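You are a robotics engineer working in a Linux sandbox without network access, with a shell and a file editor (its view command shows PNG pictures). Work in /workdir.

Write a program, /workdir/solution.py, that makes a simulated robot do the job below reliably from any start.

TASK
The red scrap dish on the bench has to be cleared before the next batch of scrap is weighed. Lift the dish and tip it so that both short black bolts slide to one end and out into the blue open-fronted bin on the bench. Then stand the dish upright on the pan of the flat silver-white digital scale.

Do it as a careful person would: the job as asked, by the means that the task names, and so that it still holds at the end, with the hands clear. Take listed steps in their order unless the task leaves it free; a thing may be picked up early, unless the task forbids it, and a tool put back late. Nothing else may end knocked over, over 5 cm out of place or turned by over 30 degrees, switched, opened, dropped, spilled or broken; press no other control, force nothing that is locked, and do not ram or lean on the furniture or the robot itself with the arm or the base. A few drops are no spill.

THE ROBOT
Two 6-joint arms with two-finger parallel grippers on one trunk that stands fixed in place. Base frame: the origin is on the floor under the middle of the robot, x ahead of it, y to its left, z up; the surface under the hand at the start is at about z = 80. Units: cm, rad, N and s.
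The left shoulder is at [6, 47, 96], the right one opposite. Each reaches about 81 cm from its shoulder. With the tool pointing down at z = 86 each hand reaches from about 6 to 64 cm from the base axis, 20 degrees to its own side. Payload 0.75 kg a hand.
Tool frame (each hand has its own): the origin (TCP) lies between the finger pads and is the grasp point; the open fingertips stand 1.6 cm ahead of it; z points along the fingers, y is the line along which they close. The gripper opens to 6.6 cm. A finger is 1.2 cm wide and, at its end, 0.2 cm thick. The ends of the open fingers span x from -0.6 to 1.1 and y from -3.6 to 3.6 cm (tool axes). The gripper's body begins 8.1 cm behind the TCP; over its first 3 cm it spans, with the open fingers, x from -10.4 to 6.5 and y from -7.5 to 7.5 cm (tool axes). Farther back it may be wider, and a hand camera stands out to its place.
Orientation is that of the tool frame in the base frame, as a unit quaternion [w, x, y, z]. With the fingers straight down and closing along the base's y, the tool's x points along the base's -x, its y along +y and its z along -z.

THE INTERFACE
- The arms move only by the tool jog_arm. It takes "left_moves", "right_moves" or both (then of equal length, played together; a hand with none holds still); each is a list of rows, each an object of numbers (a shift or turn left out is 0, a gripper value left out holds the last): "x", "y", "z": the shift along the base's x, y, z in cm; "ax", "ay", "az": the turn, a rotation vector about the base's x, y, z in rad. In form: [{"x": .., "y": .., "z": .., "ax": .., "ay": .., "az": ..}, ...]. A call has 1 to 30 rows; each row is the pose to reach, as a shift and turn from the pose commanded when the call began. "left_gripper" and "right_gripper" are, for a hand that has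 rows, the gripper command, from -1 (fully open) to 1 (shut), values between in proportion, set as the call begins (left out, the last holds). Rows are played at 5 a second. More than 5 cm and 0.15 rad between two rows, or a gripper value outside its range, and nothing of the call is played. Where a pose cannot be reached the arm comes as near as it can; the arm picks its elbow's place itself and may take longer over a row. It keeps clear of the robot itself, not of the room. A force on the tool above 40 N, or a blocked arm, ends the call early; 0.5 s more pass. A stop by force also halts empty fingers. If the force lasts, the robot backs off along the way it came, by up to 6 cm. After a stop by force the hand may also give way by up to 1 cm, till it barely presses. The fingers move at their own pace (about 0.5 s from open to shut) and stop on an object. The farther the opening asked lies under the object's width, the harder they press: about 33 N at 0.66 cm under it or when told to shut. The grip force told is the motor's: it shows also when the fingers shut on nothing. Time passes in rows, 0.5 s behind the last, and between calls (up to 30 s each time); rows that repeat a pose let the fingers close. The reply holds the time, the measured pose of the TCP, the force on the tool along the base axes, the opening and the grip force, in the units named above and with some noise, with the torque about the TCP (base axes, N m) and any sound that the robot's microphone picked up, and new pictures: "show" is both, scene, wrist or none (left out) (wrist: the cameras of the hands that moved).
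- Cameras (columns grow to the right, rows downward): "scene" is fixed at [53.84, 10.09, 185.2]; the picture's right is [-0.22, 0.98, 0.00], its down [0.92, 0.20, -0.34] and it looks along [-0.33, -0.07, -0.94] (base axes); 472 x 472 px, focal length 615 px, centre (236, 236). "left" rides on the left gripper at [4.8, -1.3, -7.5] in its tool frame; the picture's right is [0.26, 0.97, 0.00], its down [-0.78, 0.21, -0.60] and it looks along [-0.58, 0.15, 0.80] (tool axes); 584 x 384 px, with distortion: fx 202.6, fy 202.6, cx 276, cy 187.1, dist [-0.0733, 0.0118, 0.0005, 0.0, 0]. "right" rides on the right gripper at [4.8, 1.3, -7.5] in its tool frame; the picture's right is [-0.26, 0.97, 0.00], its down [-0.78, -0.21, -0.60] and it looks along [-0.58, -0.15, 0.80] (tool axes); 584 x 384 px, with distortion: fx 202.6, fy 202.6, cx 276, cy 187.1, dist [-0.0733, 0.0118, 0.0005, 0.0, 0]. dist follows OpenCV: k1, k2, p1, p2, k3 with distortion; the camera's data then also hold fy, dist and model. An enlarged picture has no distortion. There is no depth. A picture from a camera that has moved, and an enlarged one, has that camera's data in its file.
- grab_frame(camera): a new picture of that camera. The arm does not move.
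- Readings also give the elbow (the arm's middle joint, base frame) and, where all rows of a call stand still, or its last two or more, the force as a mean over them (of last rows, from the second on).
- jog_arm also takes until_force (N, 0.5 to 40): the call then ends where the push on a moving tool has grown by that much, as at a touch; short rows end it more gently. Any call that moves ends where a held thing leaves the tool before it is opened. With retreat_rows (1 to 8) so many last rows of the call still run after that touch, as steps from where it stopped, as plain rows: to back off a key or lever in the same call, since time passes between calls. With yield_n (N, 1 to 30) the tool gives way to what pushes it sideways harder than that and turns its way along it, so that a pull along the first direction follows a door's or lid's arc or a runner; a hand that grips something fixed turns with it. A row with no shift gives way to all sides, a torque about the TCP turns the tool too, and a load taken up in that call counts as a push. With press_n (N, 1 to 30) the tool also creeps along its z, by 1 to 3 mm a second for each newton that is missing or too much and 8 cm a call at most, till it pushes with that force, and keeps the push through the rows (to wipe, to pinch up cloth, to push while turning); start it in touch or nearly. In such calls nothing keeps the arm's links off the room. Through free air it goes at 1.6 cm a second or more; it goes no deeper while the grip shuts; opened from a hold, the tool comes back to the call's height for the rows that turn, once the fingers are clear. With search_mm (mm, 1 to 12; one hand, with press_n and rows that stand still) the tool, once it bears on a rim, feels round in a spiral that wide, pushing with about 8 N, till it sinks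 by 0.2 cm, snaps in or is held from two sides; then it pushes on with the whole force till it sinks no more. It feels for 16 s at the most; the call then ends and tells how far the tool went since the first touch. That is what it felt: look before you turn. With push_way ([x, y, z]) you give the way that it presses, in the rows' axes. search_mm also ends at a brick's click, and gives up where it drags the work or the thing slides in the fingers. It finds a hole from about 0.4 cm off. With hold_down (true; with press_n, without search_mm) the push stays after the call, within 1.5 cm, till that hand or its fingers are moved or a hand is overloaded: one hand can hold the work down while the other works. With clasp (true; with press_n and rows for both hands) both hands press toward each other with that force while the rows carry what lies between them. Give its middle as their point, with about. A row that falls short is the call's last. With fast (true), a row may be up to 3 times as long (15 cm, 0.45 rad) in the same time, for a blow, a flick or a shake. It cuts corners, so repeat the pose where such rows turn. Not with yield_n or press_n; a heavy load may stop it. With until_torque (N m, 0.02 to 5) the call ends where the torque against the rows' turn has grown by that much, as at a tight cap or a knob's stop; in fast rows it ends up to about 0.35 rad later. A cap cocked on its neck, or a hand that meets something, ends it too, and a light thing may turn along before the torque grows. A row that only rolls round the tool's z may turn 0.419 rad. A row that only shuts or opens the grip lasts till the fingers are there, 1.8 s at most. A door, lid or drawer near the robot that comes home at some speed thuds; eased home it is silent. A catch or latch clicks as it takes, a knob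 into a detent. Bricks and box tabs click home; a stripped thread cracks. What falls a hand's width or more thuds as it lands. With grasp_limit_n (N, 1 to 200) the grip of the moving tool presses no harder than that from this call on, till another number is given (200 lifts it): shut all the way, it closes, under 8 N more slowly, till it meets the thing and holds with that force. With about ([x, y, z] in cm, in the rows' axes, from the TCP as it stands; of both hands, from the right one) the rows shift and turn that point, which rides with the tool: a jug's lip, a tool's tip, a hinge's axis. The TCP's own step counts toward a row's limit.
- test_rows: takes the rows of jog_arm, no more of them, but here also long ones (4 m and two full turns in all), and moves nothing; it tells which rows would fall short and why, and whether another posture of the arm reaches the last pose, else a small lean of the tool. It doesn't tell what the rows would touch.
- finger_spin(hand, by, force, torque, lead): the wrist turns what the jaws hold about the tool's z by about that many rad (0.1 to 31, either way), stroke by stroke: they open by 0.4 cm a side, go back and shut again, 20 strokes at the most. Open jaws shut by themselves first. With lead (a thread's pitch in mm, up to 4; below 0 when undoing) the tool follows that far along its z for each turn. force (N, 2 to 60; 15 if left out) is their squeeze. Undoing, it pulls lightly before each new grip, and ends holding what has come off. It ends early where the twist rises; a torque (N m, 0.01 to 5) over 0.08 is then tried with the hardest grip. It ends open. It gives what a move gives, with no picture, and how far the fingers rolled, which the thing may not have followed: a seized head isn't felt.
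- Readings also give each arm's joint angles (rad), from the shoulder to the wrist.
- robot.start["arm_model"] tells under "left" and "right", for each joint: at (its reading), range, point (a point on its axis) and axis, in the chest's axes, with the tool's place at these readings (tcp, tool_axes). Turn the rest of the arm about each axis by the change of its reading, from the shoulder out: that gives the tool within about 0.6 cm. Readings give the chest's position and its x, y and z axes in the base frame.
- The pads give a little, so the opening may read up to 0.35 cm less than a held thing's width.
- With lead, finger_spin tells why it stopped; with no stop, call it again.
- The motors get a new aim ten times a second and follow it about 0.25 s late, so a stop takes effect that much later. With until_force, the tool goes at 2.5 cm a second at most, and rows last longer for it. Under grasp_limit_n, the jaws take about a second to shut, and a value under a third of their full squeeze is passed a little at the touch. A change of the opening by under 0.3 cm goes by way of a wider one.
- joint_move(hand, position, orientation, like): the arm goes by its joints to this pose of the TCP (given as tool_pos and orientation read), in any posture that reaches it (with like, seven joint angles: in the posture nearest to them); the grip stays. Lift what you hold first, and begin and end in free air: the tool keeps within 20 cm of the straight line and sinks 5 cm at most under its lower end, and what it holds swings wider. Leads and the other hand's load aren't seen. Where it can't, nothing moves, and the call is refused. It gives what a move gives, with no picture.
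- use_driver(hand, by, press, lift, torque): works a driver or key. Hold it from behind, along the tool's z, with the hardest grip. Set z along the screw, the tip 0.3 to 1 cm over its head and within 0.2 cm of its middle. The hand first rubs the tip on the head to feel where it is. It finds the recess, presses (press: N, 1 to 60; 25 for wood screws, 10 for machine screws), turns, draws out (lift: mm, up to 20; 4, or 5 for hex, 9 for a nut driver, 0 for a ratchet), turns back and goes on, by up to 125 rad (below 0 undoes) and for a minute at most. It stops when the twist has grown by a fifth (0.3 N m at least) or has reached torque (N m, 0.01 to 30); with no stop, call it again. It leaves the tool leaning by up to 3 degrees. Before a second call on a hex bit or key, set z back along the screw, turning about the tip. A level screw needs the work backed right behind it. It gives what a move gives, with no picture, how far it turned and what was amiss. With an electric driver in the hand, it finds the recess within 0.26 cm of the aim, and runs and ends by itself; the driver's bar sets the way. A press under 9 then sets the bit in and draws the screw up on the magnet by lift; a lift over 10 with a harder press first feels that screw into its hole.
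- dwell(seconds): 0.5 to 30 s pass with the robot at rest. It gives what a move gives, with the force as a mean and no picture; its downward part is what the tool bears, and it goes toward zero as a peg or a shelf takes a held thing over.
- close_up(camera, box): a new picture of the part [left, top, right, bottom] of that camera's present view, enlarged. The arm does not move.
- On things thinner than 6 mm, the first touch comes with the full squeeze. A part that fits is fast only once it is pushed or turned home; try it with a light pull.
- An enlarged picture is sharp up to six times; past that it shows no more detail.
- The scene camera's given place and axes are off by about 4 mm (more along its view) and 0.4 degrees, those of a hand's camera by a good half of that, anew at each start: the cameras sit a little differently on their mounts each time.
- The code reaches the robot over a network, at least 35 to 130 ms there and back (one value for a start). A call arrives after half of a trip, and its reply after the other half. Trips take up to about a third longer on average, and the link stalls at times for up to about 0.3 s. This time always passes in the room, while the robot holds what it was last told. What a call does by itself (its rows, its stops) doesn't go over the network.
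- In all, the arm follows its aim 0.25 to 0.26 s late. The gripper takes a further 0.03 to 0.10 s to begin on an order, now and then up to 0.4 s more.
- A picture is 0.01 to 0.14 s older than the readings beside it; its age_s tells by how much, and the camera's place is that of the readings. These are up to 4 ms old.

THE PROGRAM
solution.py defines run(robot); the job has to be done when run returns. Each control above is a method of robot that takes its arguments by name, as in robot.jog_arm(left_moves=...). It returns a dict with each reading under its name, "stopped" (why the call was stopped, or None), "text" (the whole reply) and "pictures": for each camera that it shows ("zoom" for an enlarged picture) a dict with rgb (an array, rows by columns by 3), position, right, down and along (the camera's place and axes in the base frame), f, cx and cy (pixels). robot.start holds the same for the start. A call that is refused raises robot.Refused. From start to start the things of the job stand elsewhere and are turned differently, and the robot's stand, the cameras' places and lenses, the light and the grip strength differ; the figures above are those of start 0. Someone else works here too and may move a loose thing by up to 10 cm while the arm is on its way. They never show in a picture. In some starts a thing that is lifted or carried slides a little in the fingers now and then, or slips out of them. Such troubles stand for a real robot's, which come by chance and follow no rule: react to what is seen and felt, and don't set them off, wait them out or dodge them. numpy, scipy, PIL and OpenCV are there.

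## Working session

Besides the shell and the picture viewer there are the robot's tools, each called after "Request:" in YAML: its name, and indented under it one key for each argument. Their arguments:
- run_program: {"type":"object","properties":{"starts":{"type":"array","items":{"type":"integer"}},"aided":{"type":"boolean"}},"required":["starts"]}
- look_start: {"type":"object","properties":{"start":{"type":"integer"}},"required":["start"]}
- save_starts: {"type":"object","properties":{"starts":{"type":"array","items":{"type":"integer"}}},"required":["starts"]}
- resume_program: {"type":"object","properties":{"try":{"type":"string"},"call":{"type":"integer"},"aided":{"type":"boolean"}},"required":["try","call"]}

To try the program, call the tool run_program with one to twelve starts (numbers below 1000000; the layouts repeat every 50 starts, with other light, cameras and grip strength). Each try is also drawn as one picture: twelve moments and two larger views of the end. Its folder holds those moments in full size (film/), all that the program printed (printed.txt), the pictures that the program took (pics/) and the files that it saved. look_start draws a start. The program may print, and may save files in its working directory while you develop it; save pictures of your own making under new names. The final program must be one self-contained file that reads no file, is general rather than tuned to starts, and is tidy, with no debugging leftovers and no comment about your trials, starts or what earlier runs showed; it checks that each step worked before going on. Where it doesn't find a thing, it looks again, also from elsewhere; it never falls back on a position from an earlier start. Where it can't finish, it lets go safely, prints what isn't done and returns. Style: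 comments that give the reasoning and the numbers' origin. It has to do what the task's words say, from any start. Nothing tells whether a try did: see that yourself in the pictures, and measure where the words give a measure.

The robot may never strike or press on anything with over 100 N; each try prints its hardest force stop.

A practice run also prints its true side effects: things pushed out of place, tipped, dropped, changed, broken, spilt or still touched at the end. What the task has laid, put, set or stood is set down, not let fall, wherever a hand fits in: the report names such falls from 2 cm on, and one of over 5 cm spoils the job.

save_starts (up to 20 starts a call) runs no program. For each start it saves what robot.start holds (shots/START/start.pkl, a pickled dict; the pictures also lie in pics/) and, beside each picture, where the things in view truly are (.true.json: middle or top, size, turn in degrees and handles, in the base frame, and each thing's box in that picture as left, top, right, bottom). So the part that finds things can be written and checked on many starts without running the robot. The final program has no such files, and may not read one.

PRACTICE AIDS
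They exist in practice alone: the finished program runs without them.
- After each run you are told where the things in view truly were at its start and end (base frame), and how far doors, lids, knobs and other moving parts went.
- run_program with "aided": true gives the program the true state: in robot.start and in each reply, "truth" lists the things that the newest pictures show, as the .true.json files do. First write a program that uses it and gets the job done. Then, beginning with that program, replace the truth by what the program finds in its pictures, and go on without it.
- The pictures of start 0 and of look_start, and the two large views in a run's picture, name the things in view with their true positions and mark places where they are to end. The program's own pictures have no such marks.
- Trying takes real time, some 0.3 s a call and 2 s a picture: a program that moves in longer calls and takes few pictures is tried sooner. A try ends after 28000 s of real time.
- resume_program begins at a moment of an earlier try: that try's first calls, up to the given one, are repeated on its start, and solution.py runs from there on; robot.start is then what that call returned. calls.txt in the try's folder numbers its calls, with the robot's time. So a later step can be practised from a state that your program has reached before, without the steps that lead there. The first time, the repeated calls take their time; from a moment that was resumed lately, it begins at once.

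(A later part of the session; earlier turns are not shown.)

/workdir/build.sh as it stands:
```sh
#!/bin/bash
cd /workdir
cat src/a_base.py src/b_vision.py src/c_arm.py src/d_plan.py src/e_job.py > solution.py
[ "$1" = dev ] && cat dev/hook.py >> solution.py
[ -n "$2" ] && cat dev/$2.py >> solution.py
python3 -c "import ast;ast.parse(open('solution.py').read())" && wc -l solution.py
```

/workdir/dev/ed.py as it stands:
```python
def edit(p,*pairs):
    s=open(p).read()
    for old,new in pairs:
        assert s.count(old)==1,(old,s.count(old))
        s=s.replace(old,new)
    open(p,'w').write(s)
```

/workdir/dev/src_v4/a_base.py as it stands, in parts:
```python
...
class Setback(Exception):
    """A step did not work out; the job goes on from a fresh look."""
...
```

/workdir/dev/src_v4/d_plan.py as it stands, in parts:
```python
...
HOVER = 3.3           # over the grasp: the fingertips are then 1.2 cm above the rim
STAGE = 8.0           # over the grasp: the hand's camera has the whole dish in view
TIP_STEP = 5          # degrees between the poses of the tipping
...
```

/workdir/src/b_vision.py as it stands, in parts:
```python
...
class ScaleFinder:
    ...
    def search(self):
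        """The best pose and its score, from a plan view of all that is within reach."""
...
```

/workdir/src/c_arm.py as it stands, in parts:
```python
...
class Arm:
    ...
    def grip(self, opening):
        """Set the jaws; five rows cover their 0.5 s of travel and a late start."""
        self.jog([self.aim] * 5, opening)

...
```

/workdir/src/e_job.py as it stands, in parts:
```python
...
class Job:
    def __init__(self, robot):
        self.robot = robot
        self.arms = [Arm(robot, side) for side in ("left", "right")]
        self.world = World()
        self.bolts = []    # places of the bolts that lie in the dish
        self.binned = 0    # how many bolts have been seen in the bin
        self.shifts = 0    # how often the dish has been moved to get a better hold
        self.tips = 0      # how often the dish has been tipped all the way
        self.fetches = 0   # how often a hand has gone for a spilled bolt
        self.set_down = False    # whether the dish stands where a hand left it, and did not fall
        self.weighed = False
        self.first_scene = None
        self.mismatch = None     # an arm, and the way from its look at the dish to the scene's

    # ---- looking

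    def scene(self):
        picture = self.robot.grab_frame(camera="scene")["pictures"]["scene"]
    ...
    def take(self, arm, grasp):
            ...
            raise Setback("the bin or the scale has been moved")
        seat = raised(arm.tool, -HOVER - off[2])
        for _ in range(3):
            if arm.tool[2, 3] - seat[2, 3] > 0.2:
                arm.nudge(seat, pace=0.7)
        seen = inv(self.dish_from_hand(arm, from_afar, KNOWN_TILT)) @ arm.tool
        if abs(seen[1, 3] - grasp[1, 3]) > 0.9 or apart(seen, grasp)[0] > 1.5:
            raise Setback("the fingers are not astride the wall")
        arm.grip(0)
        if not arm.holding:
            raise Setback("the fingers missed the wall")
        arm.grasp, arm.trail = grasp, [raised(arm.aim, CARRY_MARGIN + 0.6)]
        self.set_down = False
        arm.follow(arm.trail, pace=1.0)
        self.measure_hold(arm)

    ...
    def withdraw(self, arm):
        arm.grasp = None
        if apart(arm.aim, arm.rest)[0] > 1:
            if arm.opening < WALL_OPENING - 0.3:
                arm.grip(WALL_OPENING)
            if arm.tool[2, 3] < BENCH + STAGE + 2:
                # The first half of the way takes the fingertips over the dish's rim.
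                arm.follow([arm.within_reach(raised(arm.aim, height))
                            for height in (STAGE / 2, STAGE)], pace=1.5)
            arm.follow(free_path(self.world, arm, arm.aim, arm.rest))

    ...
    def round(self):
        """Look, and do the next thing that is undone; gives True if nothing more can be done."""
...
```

```bash
cd /workdir && grep -n -B14 "not in the fingers" runs/065_start246/log.txt | grep -v -E "bolts_on_bench|note_strays|_moved False|find_scale|track bin" | cut -c1-210; for r in 207 213 224 246; do echo == $r; grep -E "realign|!!!|true_offset|LIP tilt 12" runs/065_start$r/log.txt | cut -c1-150; done
```

```text
40-  = track dish [32.5, -1.4, 80.1]y87t1 1.00 0.1s
41-    18 grab_frame scene dish[35.0, 0.0, 81.5]y-90t0 bin[39.2, 29.4, 83.7]y162t0 scale[36.0, -22.0, 80.9]y-90t0 b[[35.0, 1.5, 81.6], [35.0, -1.5, 81.6]]
48-    19 l 5 t 42.6 [31.25, 1.45, 82.49] F [2.6, -3.9, 6.0] q [0.65, 0.52, 1.96] w 2.41 0.1  
49-    20 grab_frame left dish[35.0, 0.0, 81.5]y-90t0 bin[39.2, 29.4, 83.7]y162t0 scale[36.0, -22.0, 80.9]y-90t0 b[[35.0, 1.5, 81.6], [35.0, -1.5, 81.6]]
50-  = track dish [32.4, -1.4, 80.0]y87t1 1.00 0.1s
51-    21 l 5 t 44.5 [31.21, 1.44, 82.44] F [3.7, -3.5, 6.8] q [0.66, 0.52, 1.94] w 0.2 25.2  
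52-    22 l 5 t 46.1 [30.73, 2.22, 84.22] F [-4.2, 2.8, -9.0] q [0.56, 0.61, 2.06] w 0.54 0.2  
53-    23 grab_frame left dish[34.5, 0.5, 81.6]y-95t1 bin[39.2, 29.4, 83.7]y162t0 scale[36.0, -22.0, 80.9]y-90t0 b[[36.4, 2.0, 81.5], [36.5, -1.1, 82.0]]
54:!!! the dish is not in the fingers
== 207
!!! the dish is not where the scene camera showed it
  = realign left [-0.5, -2.8, 0.0] total [-0.5, -2.8, 0.0] 0.0s
  = true_offset [0.8, 0.2, 0.0] seen in bin [-1.6, 1.2, 14.7] 0.2s
  = true_offset [0.0, -0.8, 0.4] seen in bin [-0.5, 1.8, 11.7] 0.1s
  = true_offset [-0.2, -0.8, -0.6] seen in bin [-0.7, 1.0, 9.0] 0.2s
LIP tilt 125 118 true [-1.3, 0.2, 8.6] read [-0.1, 2.2, 9.4] aim [0.0, 2.7, 9.1] axis [0.35, -0.94, 0.01] bolts [[4.2, -2.3, 1.3], [2.9, -4.8, 1.3]]
  = true_offset [0.3, 0.2, 1.3] seen in bin [15.7, 23.8, 6.8] 0.1s
!!! the dish is not where the scene camera showed it
  = realign right [-0.7, -3.4, -0.0] total [-0.7, -3.4, 0.0] 0.0s
  = true_offset [-0.1, 0.4, -0.3] seen in bin [24.1, 44.7, 6.9] 0.1s
== 213
!!! the dish is not where the scene camera showed it
  = realign left [0.1, -2.8, -0.0] total [0.1, -2.8, 0.0] 0.0s
  = true_offset [-0.0, -0.2, 1.9] seen in bin [-0.1, 0.5, 15.6] 0.1s
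  = true_offset [-0.3, 0.3, -0.6] seen in bin [-0.6, 0.8, 10.5] 0.1s
  = true_offset [-0.1, 0.1, 0.7] seen in bin [0.3, 0.3, 10.3] 0.1s
LIP tilt 125 125 true [-0.6, 0.3, 9.3] read [0.2, -2.1, 9.6] aim [0.7, -2.2, 9.1] axis [1.0, 0.03, -0.01] bolts [[-2.4, 3.8, 1.4], [0.9, -3.9, 1.2]]
  = true_offset [-0.1, -0.0, 0.3] seen in bin [11.6, -26.7, 5.7] 0.1s
!!! the dish is not where the scene camera showed it
  = realign right [0.2, -2.6, 0.0] total [0.2, -2.6, 0.0] 0.0s
  = true_offset [0.3, -0.0, 1.3] seen in bin [19.9, -50.3, 8.2] 0.1s
== 224
!!! the dish is not where the scene camera showed it
  = realign right [-2.2, 1.2, -0.0] total [-2.2, 1.2, 0.0] 0.0s
  = true_offset [-0.1, 0.3, 0.3] seen in bin [2.3, 20.4, 5.3] 0.1s
!!! the dish is not where the scene camera showed it
  = realign left [-2.7, 1.2, -0.0] total [-2.7, 1.2, 0.0] 0.0s
!!! the dish has slid too far to be tipped
  = true_offset [1.2, -0.1, 1.4] seen in bin [-1.7, 0.6, 14.7] 0.1s
  = true_offset [-0.9, -0.7, 1.6] seen in bin [0.1, 1.5, 13.3] 0.1s
  = true_offset [-0.1, 0.4, 0.3] seen in bin [-1.4, -0.4, 10.0] 0.1s
LIP tilt 125 122 true [-1.7, 0.1, 8.5] read [0.7, -0.9, 9.4] aim [0.6, -0.3, 9.1] axis [0.6, -0.8, 0.02] bolts [[-4.1, -0.3, 1.2], [0.1, 1.9, 1.2]]
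  = true_offset [0.6, 0.3, 1.1] seen in bin [1.7, 19.7, 6.8] 0.1s
  = realign left [0.2, 0.2, -0.0] total [-2.5, 1.4, 0.0] 0.0s
  = true_offset [-0.4, 0.7, 0.4] seen in bin [0.1, 39.4, 7.8] 0.1s
== 246
!!! the dish is not where the scene camera showed it
  = realign left [-2.5, -1.0, -0.0] total [-2.5, -1.0, 0.0] 0.0s
!!! the dish is not in the fingers
  = true_offset [0.4, -0.5, 1.1] seen in bin [-0.4, 0.9, 15.6] 0.1s
  = true_offset [-0.2, -0.7, 1.0] seen in bin [-0.1, 1.2, 12.7] 0.1s
  = true_offset [-0.1, -0.3, 0.4] seen in bin [-0.2, -0.0, 10.1] 0.1s
LIP tilt 125 125 true [0.2, -0.5, 9.3] read [1.9, 1.6, 9.4] aim [1.5, 2.0, 9.1] axis [0.97, -0.22, 0.02] bolts [[-4.2, 0.3, 1.2], [4.4, 1.7, 1.2]]
  = true_offset [0.2, -0.1, 0.9] seen in bin [-4.4, 27.8, 6.2] 0.1s
  = realign left [0.2, -0.1, -0.0] total [-2.2, -1.1, 0.0] 0.0s
!!! the dish is not where the scene camera showed it
  = realign right [-2.4, -1.3, -0.0] total [-2.4, -1.3, 0.0] 0.0s
  = true_offset [-0.1, 0.2, 0.2] seen in bin [-14.0, 49.9, 7.8] 0.1s
```

```bash
cd /workdir && python3 - <<'E'
import glob,re,ast,numpy as np
Z=[];F=[]
for f in sorted(glob.glob('runs/0[3-6]*/log.txt')):
    L=open(f).read().split('\n')
    for i,l in enumerate(L):
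        m=re.search(r'= take (\[.*?\]) lean (-?\d+)',l)
        if m:
            k=re.search(r'= measure_hold (\[.*?\]) lean (-?\d+)',L[i-1])
            if k:
                g=ast.literal_eval(k.group(1)); ln=int(k.group(2))
                tip=g[2]-1.6*np.cos(np.radians(ln))-0.6*abs(np.sin(np.radians(ln)))
                Z.append((g[2],abs(int(m.group(2))),abs(ln),tip))
Z=np.array(Z); print(len(Z))
print('z',np.percentile(Z[:,0],[1,5,25,50,75,95,99]))
for ln in (0,10,20,30,40):
    s=Z[Z[:,1]==ln]
    if len(s): print(ln,len(s),'z',np.percentile(s[:,0],[5,50,95]),'lowest corner',np.percentile(s[:,3],[0,5,25,50,95]).round(2))
E
sed -n 150,165p src/a_base.py
```

```text
209
z [2.108 2.2   2.4   2.5   2.6   2.8   3.376]
0 3 z [2.05 2.5  2.68] lowest corner [0.34 0.39 0.6  0.86 1.08]
10 1 z [2.8 2.8 2.8] lowest corner [1.12 1.12 1.12 1.12 1.12]
20 20 z [2.2  2.5  2.71] lowest corner [0.49 0.49 0.67 0.79 1.  ]
30 184 z [2.2 2.5 2.8] lowest corner [0.41 0.56 0.72 0.82 1.12]
40 1 z [2.6 2.6 2.6] lowest corner [1.01 1.01 1.01 1.01 1.01]
                                section((-2.7, 3.0), (0.8, 3.0), -6.0),
                                section((-2.3, 2.3), (0.8, 3.0), -8.1)]))
    return parts + [corners((-2.3, 3.2), (-7.6, 7.6), (-8.1, -11.0)),     # finger rail
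                    corners((3.0, 6.6), (-2.5, 2.5), (-7.5, -10.2)),      # camera
                    corners((-3.0, -10.6), (-2.6, 2.6), (-10.2, -14.5)),  # bracket
                    corners((-3.5, 3.5), (-3.5, 3.5), (-11.0, -22.0))]    # wrist
```

```bash
cd /workdir && cat dev/mc2.py; nproc; grep -n "PINCH_HEIGHT\|FIRM_HOLD\|HOVER\b" src/*.py | cut -c1-170
```

```text
"""set-down planning with a disturbed pinch, from the lift, the pour and the pan"""
import sys; sys.path[:0]=['/workdir','/workdir/dev']
from mc import *
def two(seed):
    rng=np.random.default_rng(seed); rb=Rb();rb.start=start(seed%20);j=J(rb)
    dx,dy=rng.choice([35,40]),rng.choice([-5,0,5]); scale=level(dx+1,dy-22,80,-90*DEG); d=level(dx,dy,80,90*DEG)
    while True:
        B=level(rng.uniform(max(29,dx-6),dx+8),rng.uniform(15,35),80,rng.uniform(-np.pi,np.pi))
        if ground_gap(apply(d,DISH_POINTS),B,BIN_SIZE).min()>2.5: break
    w=j.world=World(d,B,scale,dx+12); j.bolts=list(apply(d,[[1.5,0,1.6],[-1.5,0,1.6]]))
    out=[]; n=0
    c=j.choose(grasp_for_pouring,B,d); tools=[]
    if c:
        arm,g=c; p=plan_pour(w,arm,g,d); tools+=[('lift',arm,g,raised(d@g,2)),('pour',arm,g,raised(p.tipping[0]@g,1))]
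    c=j.choose(grasp_for_weighing,scale,d)
    if c:
        arm,g=c; sp=plan_set_down(w,arm,g,d,pan_spots(w,arm,g,d))[0]; tools+=[('lift2',arm,g,raised(d@g,2)),('pan',arm,g,raised(sp@g,2.5))]
    for name,arm,g,tool in tools:
        for k in range(4):
            sw=rng.uniform(-25,25)
            G=g@pose(0,turn(Y*sw*DEG)); G[:3,3]+=(rng.uniform(-.8,.8),rng.uniform(-.4,.4),rng.uniform(-.6,1.2))
            G[:3,:3]=turn(X*rng.uniform(-8,8)*DEG+Z*rng.uniform(-4,4)*DEG)@G[:3,:3]
            T=tool@pose(rng.normal(0,.5,3),turn(rng.normal(0,.03,3))); n+=1
            if plan_set_down(w,arm,G,T@inv(G),bench_spots(w)) is None:
                out.append(f'{seed} {name} {arm.side} {G_(g)} swing {sw:.0f} lean {np.degrees(np.arcsin(G[2,0])):.0f} z {G[2,3]:.1f} holds {sum(can_hold(w,arm,s,eased(G)) for s in bench_spots(w))}')
    return n,out
if __name__=='__main__':
    from multiprocessing import Pool
    N=0
    with Pool(2) as P:
        for n,o in P.imap(two,range(int(sys.argv[1]),int(sys.argv[1])+int(sys.argv[2]))):
            N+=n
            for l in o: print(l,flush=True)
    print(N)
2
src/d_plan.py:9:PINCH_HEIGHT = 2.6    # of the TCP in the dish: the fingertips stay 0.5 cm off its floor
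src/d_plan.py:10:HOVER = 3.3           # over the grasp: the fingertips are then 1.2 cm above the rim
src/d_plan.py:90:    return pose((end * along, side * (DISH_SIZE[1] - DISH_WALL) / 2, PINCH_HEIGHT),
src/d_plan.py:99:    return raised(grasp, max(PINCH_HEIGHT - grasp[2, 3], 0))
src/d_plan.py:109:    path = [raised(dish @ grasp, height) for height in (STAGE, HOVER, 0)]
src/e_job.py:8:FIRM_HOLD = 0.9      # the fingertips' least depth below the rim; a fresh pinch has 1.8 cm
src/e_job.py:214:            hover = dish @ raised(grasp, HOVER)
src/e_job.py:227:        seat = raised(arm.tool, -HOVER - off[2])
src/e_job.py:299:                    if DISH_SIZE[2] - apply(arm.grasp, Z * FINGERTIP)[2] < FIRM_HOLD:
src/e_job.py:407:        for height in (HOVER + 1.5, HOVER):
src/e_job.py:427:            arm.nudge(raised(pose(dish[:3, 3] - world.dish[:3, 3]) @ lay, HOVER + 1), pace=1.5)
```

```bash
cd /workdir && cat dev/mc.py; cat > /tmp/e2.py <<'E'
import sys; sys.path.insert(0,'/workdir/dev')
from ed import edit
edit('/workdir/src/e_job.py',
('''        arm.grip(0)
        if not arm.holding:
            raise Setback("the fingers missed the wall")
''','''        self.mismatch = None
        arm.grip(0)
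        if not arm.holding:
            raise Setback("the fingers missed the wall")
'''))
E
python3 /tmp/e2.py; ./build.sh; (time python3 dev/mc.py 0 40) > /tmp/mc_a.txt 2>&1; tail -50 /tmp/mc_a.txt | cut -c1-200
```

```text
"""offline coverage of the planner: python3 dev/mc.py seed n"""
import sys,time;sys.path.insert(0,'dev')
from util import *
exec(''.join(open(f'src/{n}.py').read() for n in ('a_base','b_vision','c_arm','d_plan','e_job')))
class Rb: pass
def G_(G): return f"al{G[0,3]*np.sign(G[0,0]):.1f} l{np.degrees(np.arccos(-G[2,2])):.0f}"
class J(Job):
    def take(s,arm,grasp):
        arm.grasp=grasp; s.cur=raised(s.world.dish,2); s.o+=f" take {arm.side[0]} {G_(grasp)}"
    def stand(s,arm,spots,suits=None):
        p=plan_set_down(s.world,arm,arm.grasp,s.cur,spots(s.world),suits)
        if p is None: raise Setback('NO SPOT')
        b=apply(p[0]@inv(s.world.dish),np.reshape(s.bolts,(-1,3))); s.world.dish=p[0]@level(*s.rng.normal(0,.4,2),0,s.rng.normal(0,.06)); s.bolts=list(b); s.o+=f" stand {p[0][:2,3]} {np.degrees(yaw_of(p[0])):.0f}"
def one(seed):
    rng=np.random.default_rng(seed)
    rb=Rb();rb.start=start(seed%20);j=J(rb);j.rng=rng
    dx,dy=rng.choice([35,40]),rng.choice([-5,0,5])
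    scale=level(dx+1,dy-22,80,-90*DEG)
    while True:
        B=level(rng.uniform(max(29,dx-6),dx+8),rng.uniform(15,35),80,rng.uniform(-np.pi,np.pi))
        d=level(dx,dy,80,90*DEG)
        if ground_gap(apply(d,DISH_POINTS),B,BIN_SIZE).min()>2.5: break
    w=j.world=World(d,B,scale,dx+12)
    def moved(d):
        while True:
            a=rng.uniform(0,7); m=level(*(d[:2,3]+rng.uniform(4,10)*np.array([np.cos(a),np.sin(a)])),80,yaw_of(d)+rng.uniform(-.5,.5))
            p=apply(m,DISH_POINTS)
            if min(ground_gap(p,B,BIN_SIZE).min(),ground_gap(p,scale,SCALE_SIZE).min())>0.7 and p[:,0].min()>dx-11.5: return m
    if rng.random()<.4: w.dish=d=moved(d)
    j.bolts=list(apply(d,[[1.5,0,1.6],[-1.5,0,1.6]]))
    if seed>=1000:
        t=truth(seed%20); P=lambda n: level(*t[n]['centre'][:2],80,t[n]['yaw']*DEG)@level(*rng.normal(0,.3,2),0,rng.normal(0,.01))
        d,B,scale=P('scrap dish'),P('reject bin'),P('digital scale'); dx=d[0,3]
        w=j.world=World(d,B,scale,scale[0,3]+11); j.bolts=list(apply(d,[[1.5,0,1.6],[-1.5,0,1.6]]))
    t0=time.time(); j.o=f"{seed} bin {B[:2,3].round()} {np.degrees(yaw_of(B)):.0f} dish {d[:2,3].round()}"
    try:
        for k in range(4):
            fair=j.choose(grasp_for_fair_pouring,B,w.dish)
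            if not fair and j.shifts<2 and j.shift(grasp_for_low_pouring,B): continue
            arm=j.take_for(grasp_for_fair_pouring if fair else grasp_for_pouring,B)
            if arm: break
        G=arm.grasp=pose(rng.normal(0,.2,3))@arm.grasp@pose(0,turn(rng.normal(0,.03,3)))
        p=plan_pour(w,arm,G,j.cur)
        if p is None: raise Setback('NO POUR')
        j.o+=f" LIP {apply(p.tipping[25],lip_of(G))[2]-80:.1f}"; j.cur=p.tipping[0]; j.bolts=[]
        j.stand(arm,bench_spots,j.suiting(grasp_for_weighing,scale))
        if rng.random()<.7: w.dish=moved(w.dish); j.o+=f" moved {w.dish[:2,3].round()}"
        for k in range(4):
            arm=j.take_for(grasp_for_weighing,scale)
            if arm: break
        else: raise Setback('LOOP')
    except Setback as e: j.o+=f" !!! {e}"
    return (j.o+f" t {time.time()-t0:.0f}").replace('. ',' ').replace('.]',']').replace('  ',' ')
if __name__=='__main__':
    from multiprocessing import Pool
    with Pool(os.cpu_count()) as P:
        for o in P.imap(one,range(int(sys.argv[1]),int(sys.argv[1])+int(sys.argv[2]))): print(o,flush=True)
1560 solution.py
0 bin [45 33] 38 dish [40 0] take l al-1.5 l30 LIP 9.1 stand [40 0] 90 moved [37 5] take l al-1.5 l30 stand [40 0] -90 take r al-1.5 l30 t 5
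1 bin [42 18] 162 dish [32 -3] take l al0.0 l30 LIP 12.3 stand [31 0] 90 take r al-1.5 l30 t 107
2 bin [38 31] -147 dish [40 -5] take l al-1.5 l30 LIP 9.1 stand [40 0] 90 moved [ 37 -10] take r al-1.5 l30 t 3
3 bin [37 31] 30 dish [42 -9] take l al-1.5 l30 LIP 9.1 stand [40 0] 90 moved [45 3] take r al-1.5 l30 t 2
4 bin [41 35] -151 dish [40 5] take l al-1.5 l30 LIP 9.1 stand [40 4] 90 take r al-1.5 l30 t 4
5 bin [45 25] -77 dish [34 8] take l al-1.5 l30 LIP 9.1 stand [36 6] 90 moved [37 2] take r al-1.5 l30 t 3
6 bin [34 22] -45 dish [35 0] take l al-1.5 l20 LIP 12.3 stand [37 0] 90 take r al-1.5 l30 t 3
7 bin [47 31] -99 dish [44 -1] take l al-1.5 l30 LIP 9.1 stand [40 0] 90 take r al-1.5 l30 t 3
8 bin [48 21] 104 dish [40 -5] take l al-1.5 l30 LIP 9.1 stand [40 0] 120 take r al-1.5 l30 t 2
9 bin [33 27] 100 dish [35 5] take l al0.0 l30 LIP 9.1 stand [35 4] 90 take r al-1.5 l30 t 4
10 bin [37 32] -126 dish [40 5] take l al0.0 l30 LIP 9.1 stand [40 4] 90 take r al-1.5 l30 t 4
11 bin [36 27] -170 dish [39 -4] take l al-1.5 l30 LIP 9.1 stand [31 0] 90 moved [37 -4] take r al-1.5 l30 t 2
12 bin [47 19] -115 dish [40 3] take l al-1.5 l20 stand [36 -2] -90 take l al-1.5 l30 LIP 9.1 stand [36 0] -90 moved [45 3] take r al-1.5 l30 t 5
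13 bin [46 31] -86 dish [47 8] take l al-1.5 l30 LIP 9.1 stand [40 4] -90 moved [46 -0] take r al-1.5 l30 t 3
14 bin [34 29] 130 dish [35 5] take l al0.0 l30 LIP 9.1 stand [35 4] 90 moved [30 2] take r al-1.5 l30 t 4
15 bin [39 24] 171 dish [40 5] take l al-1.5 l10 stand [38 4] 60 take l al-1.5 l30 LIP 9.1 stand [38 4] -30 take r al-1.5 l30 t 14
16 bin [37 29] -124 dish [40 0] take l al-1.5 l30 LIP 9.1 stand [40 0] 90 moved [43 4] take r al-1.5 l30 t 4
17 bin [36 26] -47 dish [34 8] take l al-1.5 l30 LIP 9.1 stand [42 4] -90 moved [47 4] take r al-1.5 l30 t 4
18 bin [44 21] -150 dish [40 0] take l al0.0 l30 LIP 9.1 stand [36 0] 90 take r al-1.5 l30 t 3
19 bin [47 20] -158 dish [35 8] take l al-1.5 l20 LIP 9.1 stand [36 0] -90 moved [43 5] take r al-1.5 l30 t 3
20 bin [40 17] 8 dish [40 -5] take r al-1.5 l30 stand [40 -4] 150 take l al-1.5 l30 LIP 9.1 stand [40 -4] 150 moved [38 -1] take r al-1.5 l30 t 16
21 bin [37 29] -148 dish [35 5] take l al0.0 l30 LIP 9.1 stand [35 4] 90 take r al-1.5 l30 t 4
22 bin [40 35] 127 dish [40 0] take l al-1.5 l30 LIP 9.1 stand [40 0] 90 moved [41 5] take r al-1.5 l30 t 4
23 bin [38 32] -107 dish [37 -2] take l al-1.5 l30 LIP 9.1 stand [35 4] 90 moved [44 1] take r al-1.5 l30 t 4
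24 bin [35 26] 2 dish [35 -5] take l al-1.5 l30 LIP 9.1 stand [35 0] 90 moved [40 2] take r al-1.5 l30 t 3
25 bin [34 19] -48 dish [42 5] take l al-1.5 l10 stand [42 -2] 90 take l al-1.5 l30 LIP 9.1 stand [42 0] 90 moved [47 6] take r al-1.5 l30 t 9
26 bin [37 16] 77 dish [40 0] take l al-1.5 l10 stand [40 -2] 150 take l al-1.5 l30 LIP 9.1 stand [40 -2] 150 take r al-1.5 l30 t 11
27 bin [42 31] -176 dish [31 14] take l al-1.5 l30 LIP 10.8 stand [35 4] -90 moved [39 4] take r al-1.5 l30 t 5
28 bin [46 30] -168 dish [48 0] take l al-1.5 l30 LIP 9.1 stand [40 4] 90 moved [48 9] take l al-1.5 l10 stand [40 4] 90 take r al-1.5 l30 t 3
29 bin [41 25] -85 dish [46 -4] take l al-1.5 l30 LIP 9.1 stand [40 0] 90 moved [50 2] take l al-1.5 l30 stand [40 0] 90 take r al-1.5 l30 t 3
30 bin [35 17] 33 dish [35 -5] take r al-1.5 l30 stand [35 -6] -30 take l al-1.5 l30 LIP 9.1 stand [31 -6] -90 take r al-1.5 l30 t 16
31 bin [35 28] -10 dish [40 5] take l al-1.5 l30 LIP 9.1 stand [40 4] 90 moved [45 8] take r al-1.5 l30 t 4
32 bin [42 23] -64 dish [40 -5] take l al-1.5 l30 LIP 9.1 stand [40 -2] 90 moved [35 -6] take r al-1.5 l30 t 3
33 bin [42 33] -88 dish [40 0] take l al-1.5 l30 LIP 9.1 stand [40 0] 90 moved [34 -4] take r al-1.5 l30 t 3
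34 bin [41 20] 54 dish [35 -5] take l al-1.5 l30 LIP 9.1 stand [33 0] 90 take r al-1.5 l30 t 3
35 bin [35 34] 161 dish [42 0] take l al-1.5 l30 LIP 9.1 stand [35 0] 90 moved [32 -4] take r al-1.5 l30 t 3
36 bin [35 33] -35 dish [35 -5] take l al-1.5 l30 LIP 9.1 stand [35 0] 90 moved [33 5] take r al-1.5 l30 t 4
37 bin [33 24] 173 dish [36 -0] take l al0.0 l30 LIP 9.1 stand [31 4] -90 take r al-1.5 l30 t 4
38 bin [32 29] 48 dish [35 0] take l al-1.5 l30 LIP 9.1 stand [35 0] 90 moved [29 -3] take r al-1.5 l30 t 4
39 bin [42 18] -70 dish [40 0] take r al-1.5 l30 stand [40 0] 30 take l al-1.5 l30 LIP 9.1 stand [42 0] 30 take r al-1.5 l30 t 10

real	2m34.796s
user	4m49.312s
sys	0m0.363s
```

```bash
cd /workdir && cp -r src dev/src_v5 && cat > /tmp/e3.py <<'E'
import sys; sys.path.insert(0,'/workdir/dev')
from ed import edit
edit('/workdir/src/d_plan.py',
('PINCH_HEIGHT = 2.6    # of the TCP in the dish: the fingertips stay 0.5 cm off its floor','PINCH_HEIGHT = 2.3    # of the TCP in the dish: the fingertips stay 0.3 cm off its floor'),
('HOVER = 3.3  ','HOVER = 3.6  '),('STAGE = 8.0  ','STAGE = 8.3  '))
edit('/workdir/src/e_job.py',('a fresh pinch has 1.8 cm','a fresh pinch has 2.1 cm'),('BENCH + STAGE + 2:','BENCH + STAGE + 1.5:'))
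E
python3 /tmp/e3.py; ./build.sh dev; (time python3 dev/mc.py 0 40) > /tmp/mc_b.txt 2>&1; diff <(sed -E 's/ t [0-9]+$//' /tmp/mc_a.txt) <(sed -E 's/ t [0-9]+$//' /tmp/mc_b.txt) | cut -c1-200
```

```text
1659 solution.py
7c7
< 6 bin [34 22] -45 dish [35 0] take l al-1.5 l20 LIP 12.3 stand [37 0] 90 take r al-1.5 l30
---
> 6 bin [34 22] -45 dish [35 0] take l al1.5 l30 stand [33 0] 60 take l al-1.5 l30 LIP 9.1 stand [37 -2] 90 moved [43 -5] take r al-1.5 l30
10c10
< 9 bin [33 27] 100 dish [35 5] take l al0.0 l30 LIP 9.1 stand [35 4] 90 take r al-1.5 l30
---
> 9 bin [33 27] 100 dish [35 5] take l al0.0 l30 LIP 9.1 stand [35 4] -90 take r al-1.5 l30
15,16c15,16
< 14 bin [34 29] 130 dish [35 5] take l al0.0 l30 LIP 9.1 stand [35 4] 90 moved [30 2] take r al-1.5 l30
< 15 bin [39 24] 171 dish [40 5] take l al-1.5 l10 stand [38 4] 60 take l al-1.5 l30 LIP 9.1 stand [38 4] -30 take r al-1.5 l30
---
> 14 bin [34 29] 130 dish [35 5] take l al0.0 l30 LIP 12.3 stand [35 4] 90 moved [30 2] take r al-1.5 l30
> 15 bin [39 24] 171 dish [40 5] take l al-1.5 l10 stand [38 4] 60 take l al-1.5 l30 LIP 9.1 stand [38 4] 30 take r al-1.5 l30
42,44c42,44
< real	2m34.796s
< user	4m49.312s
< sys	0m0.363s
---
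> real	1m52.910s
> user	3m27.907s
> sys	0m0.317s
```

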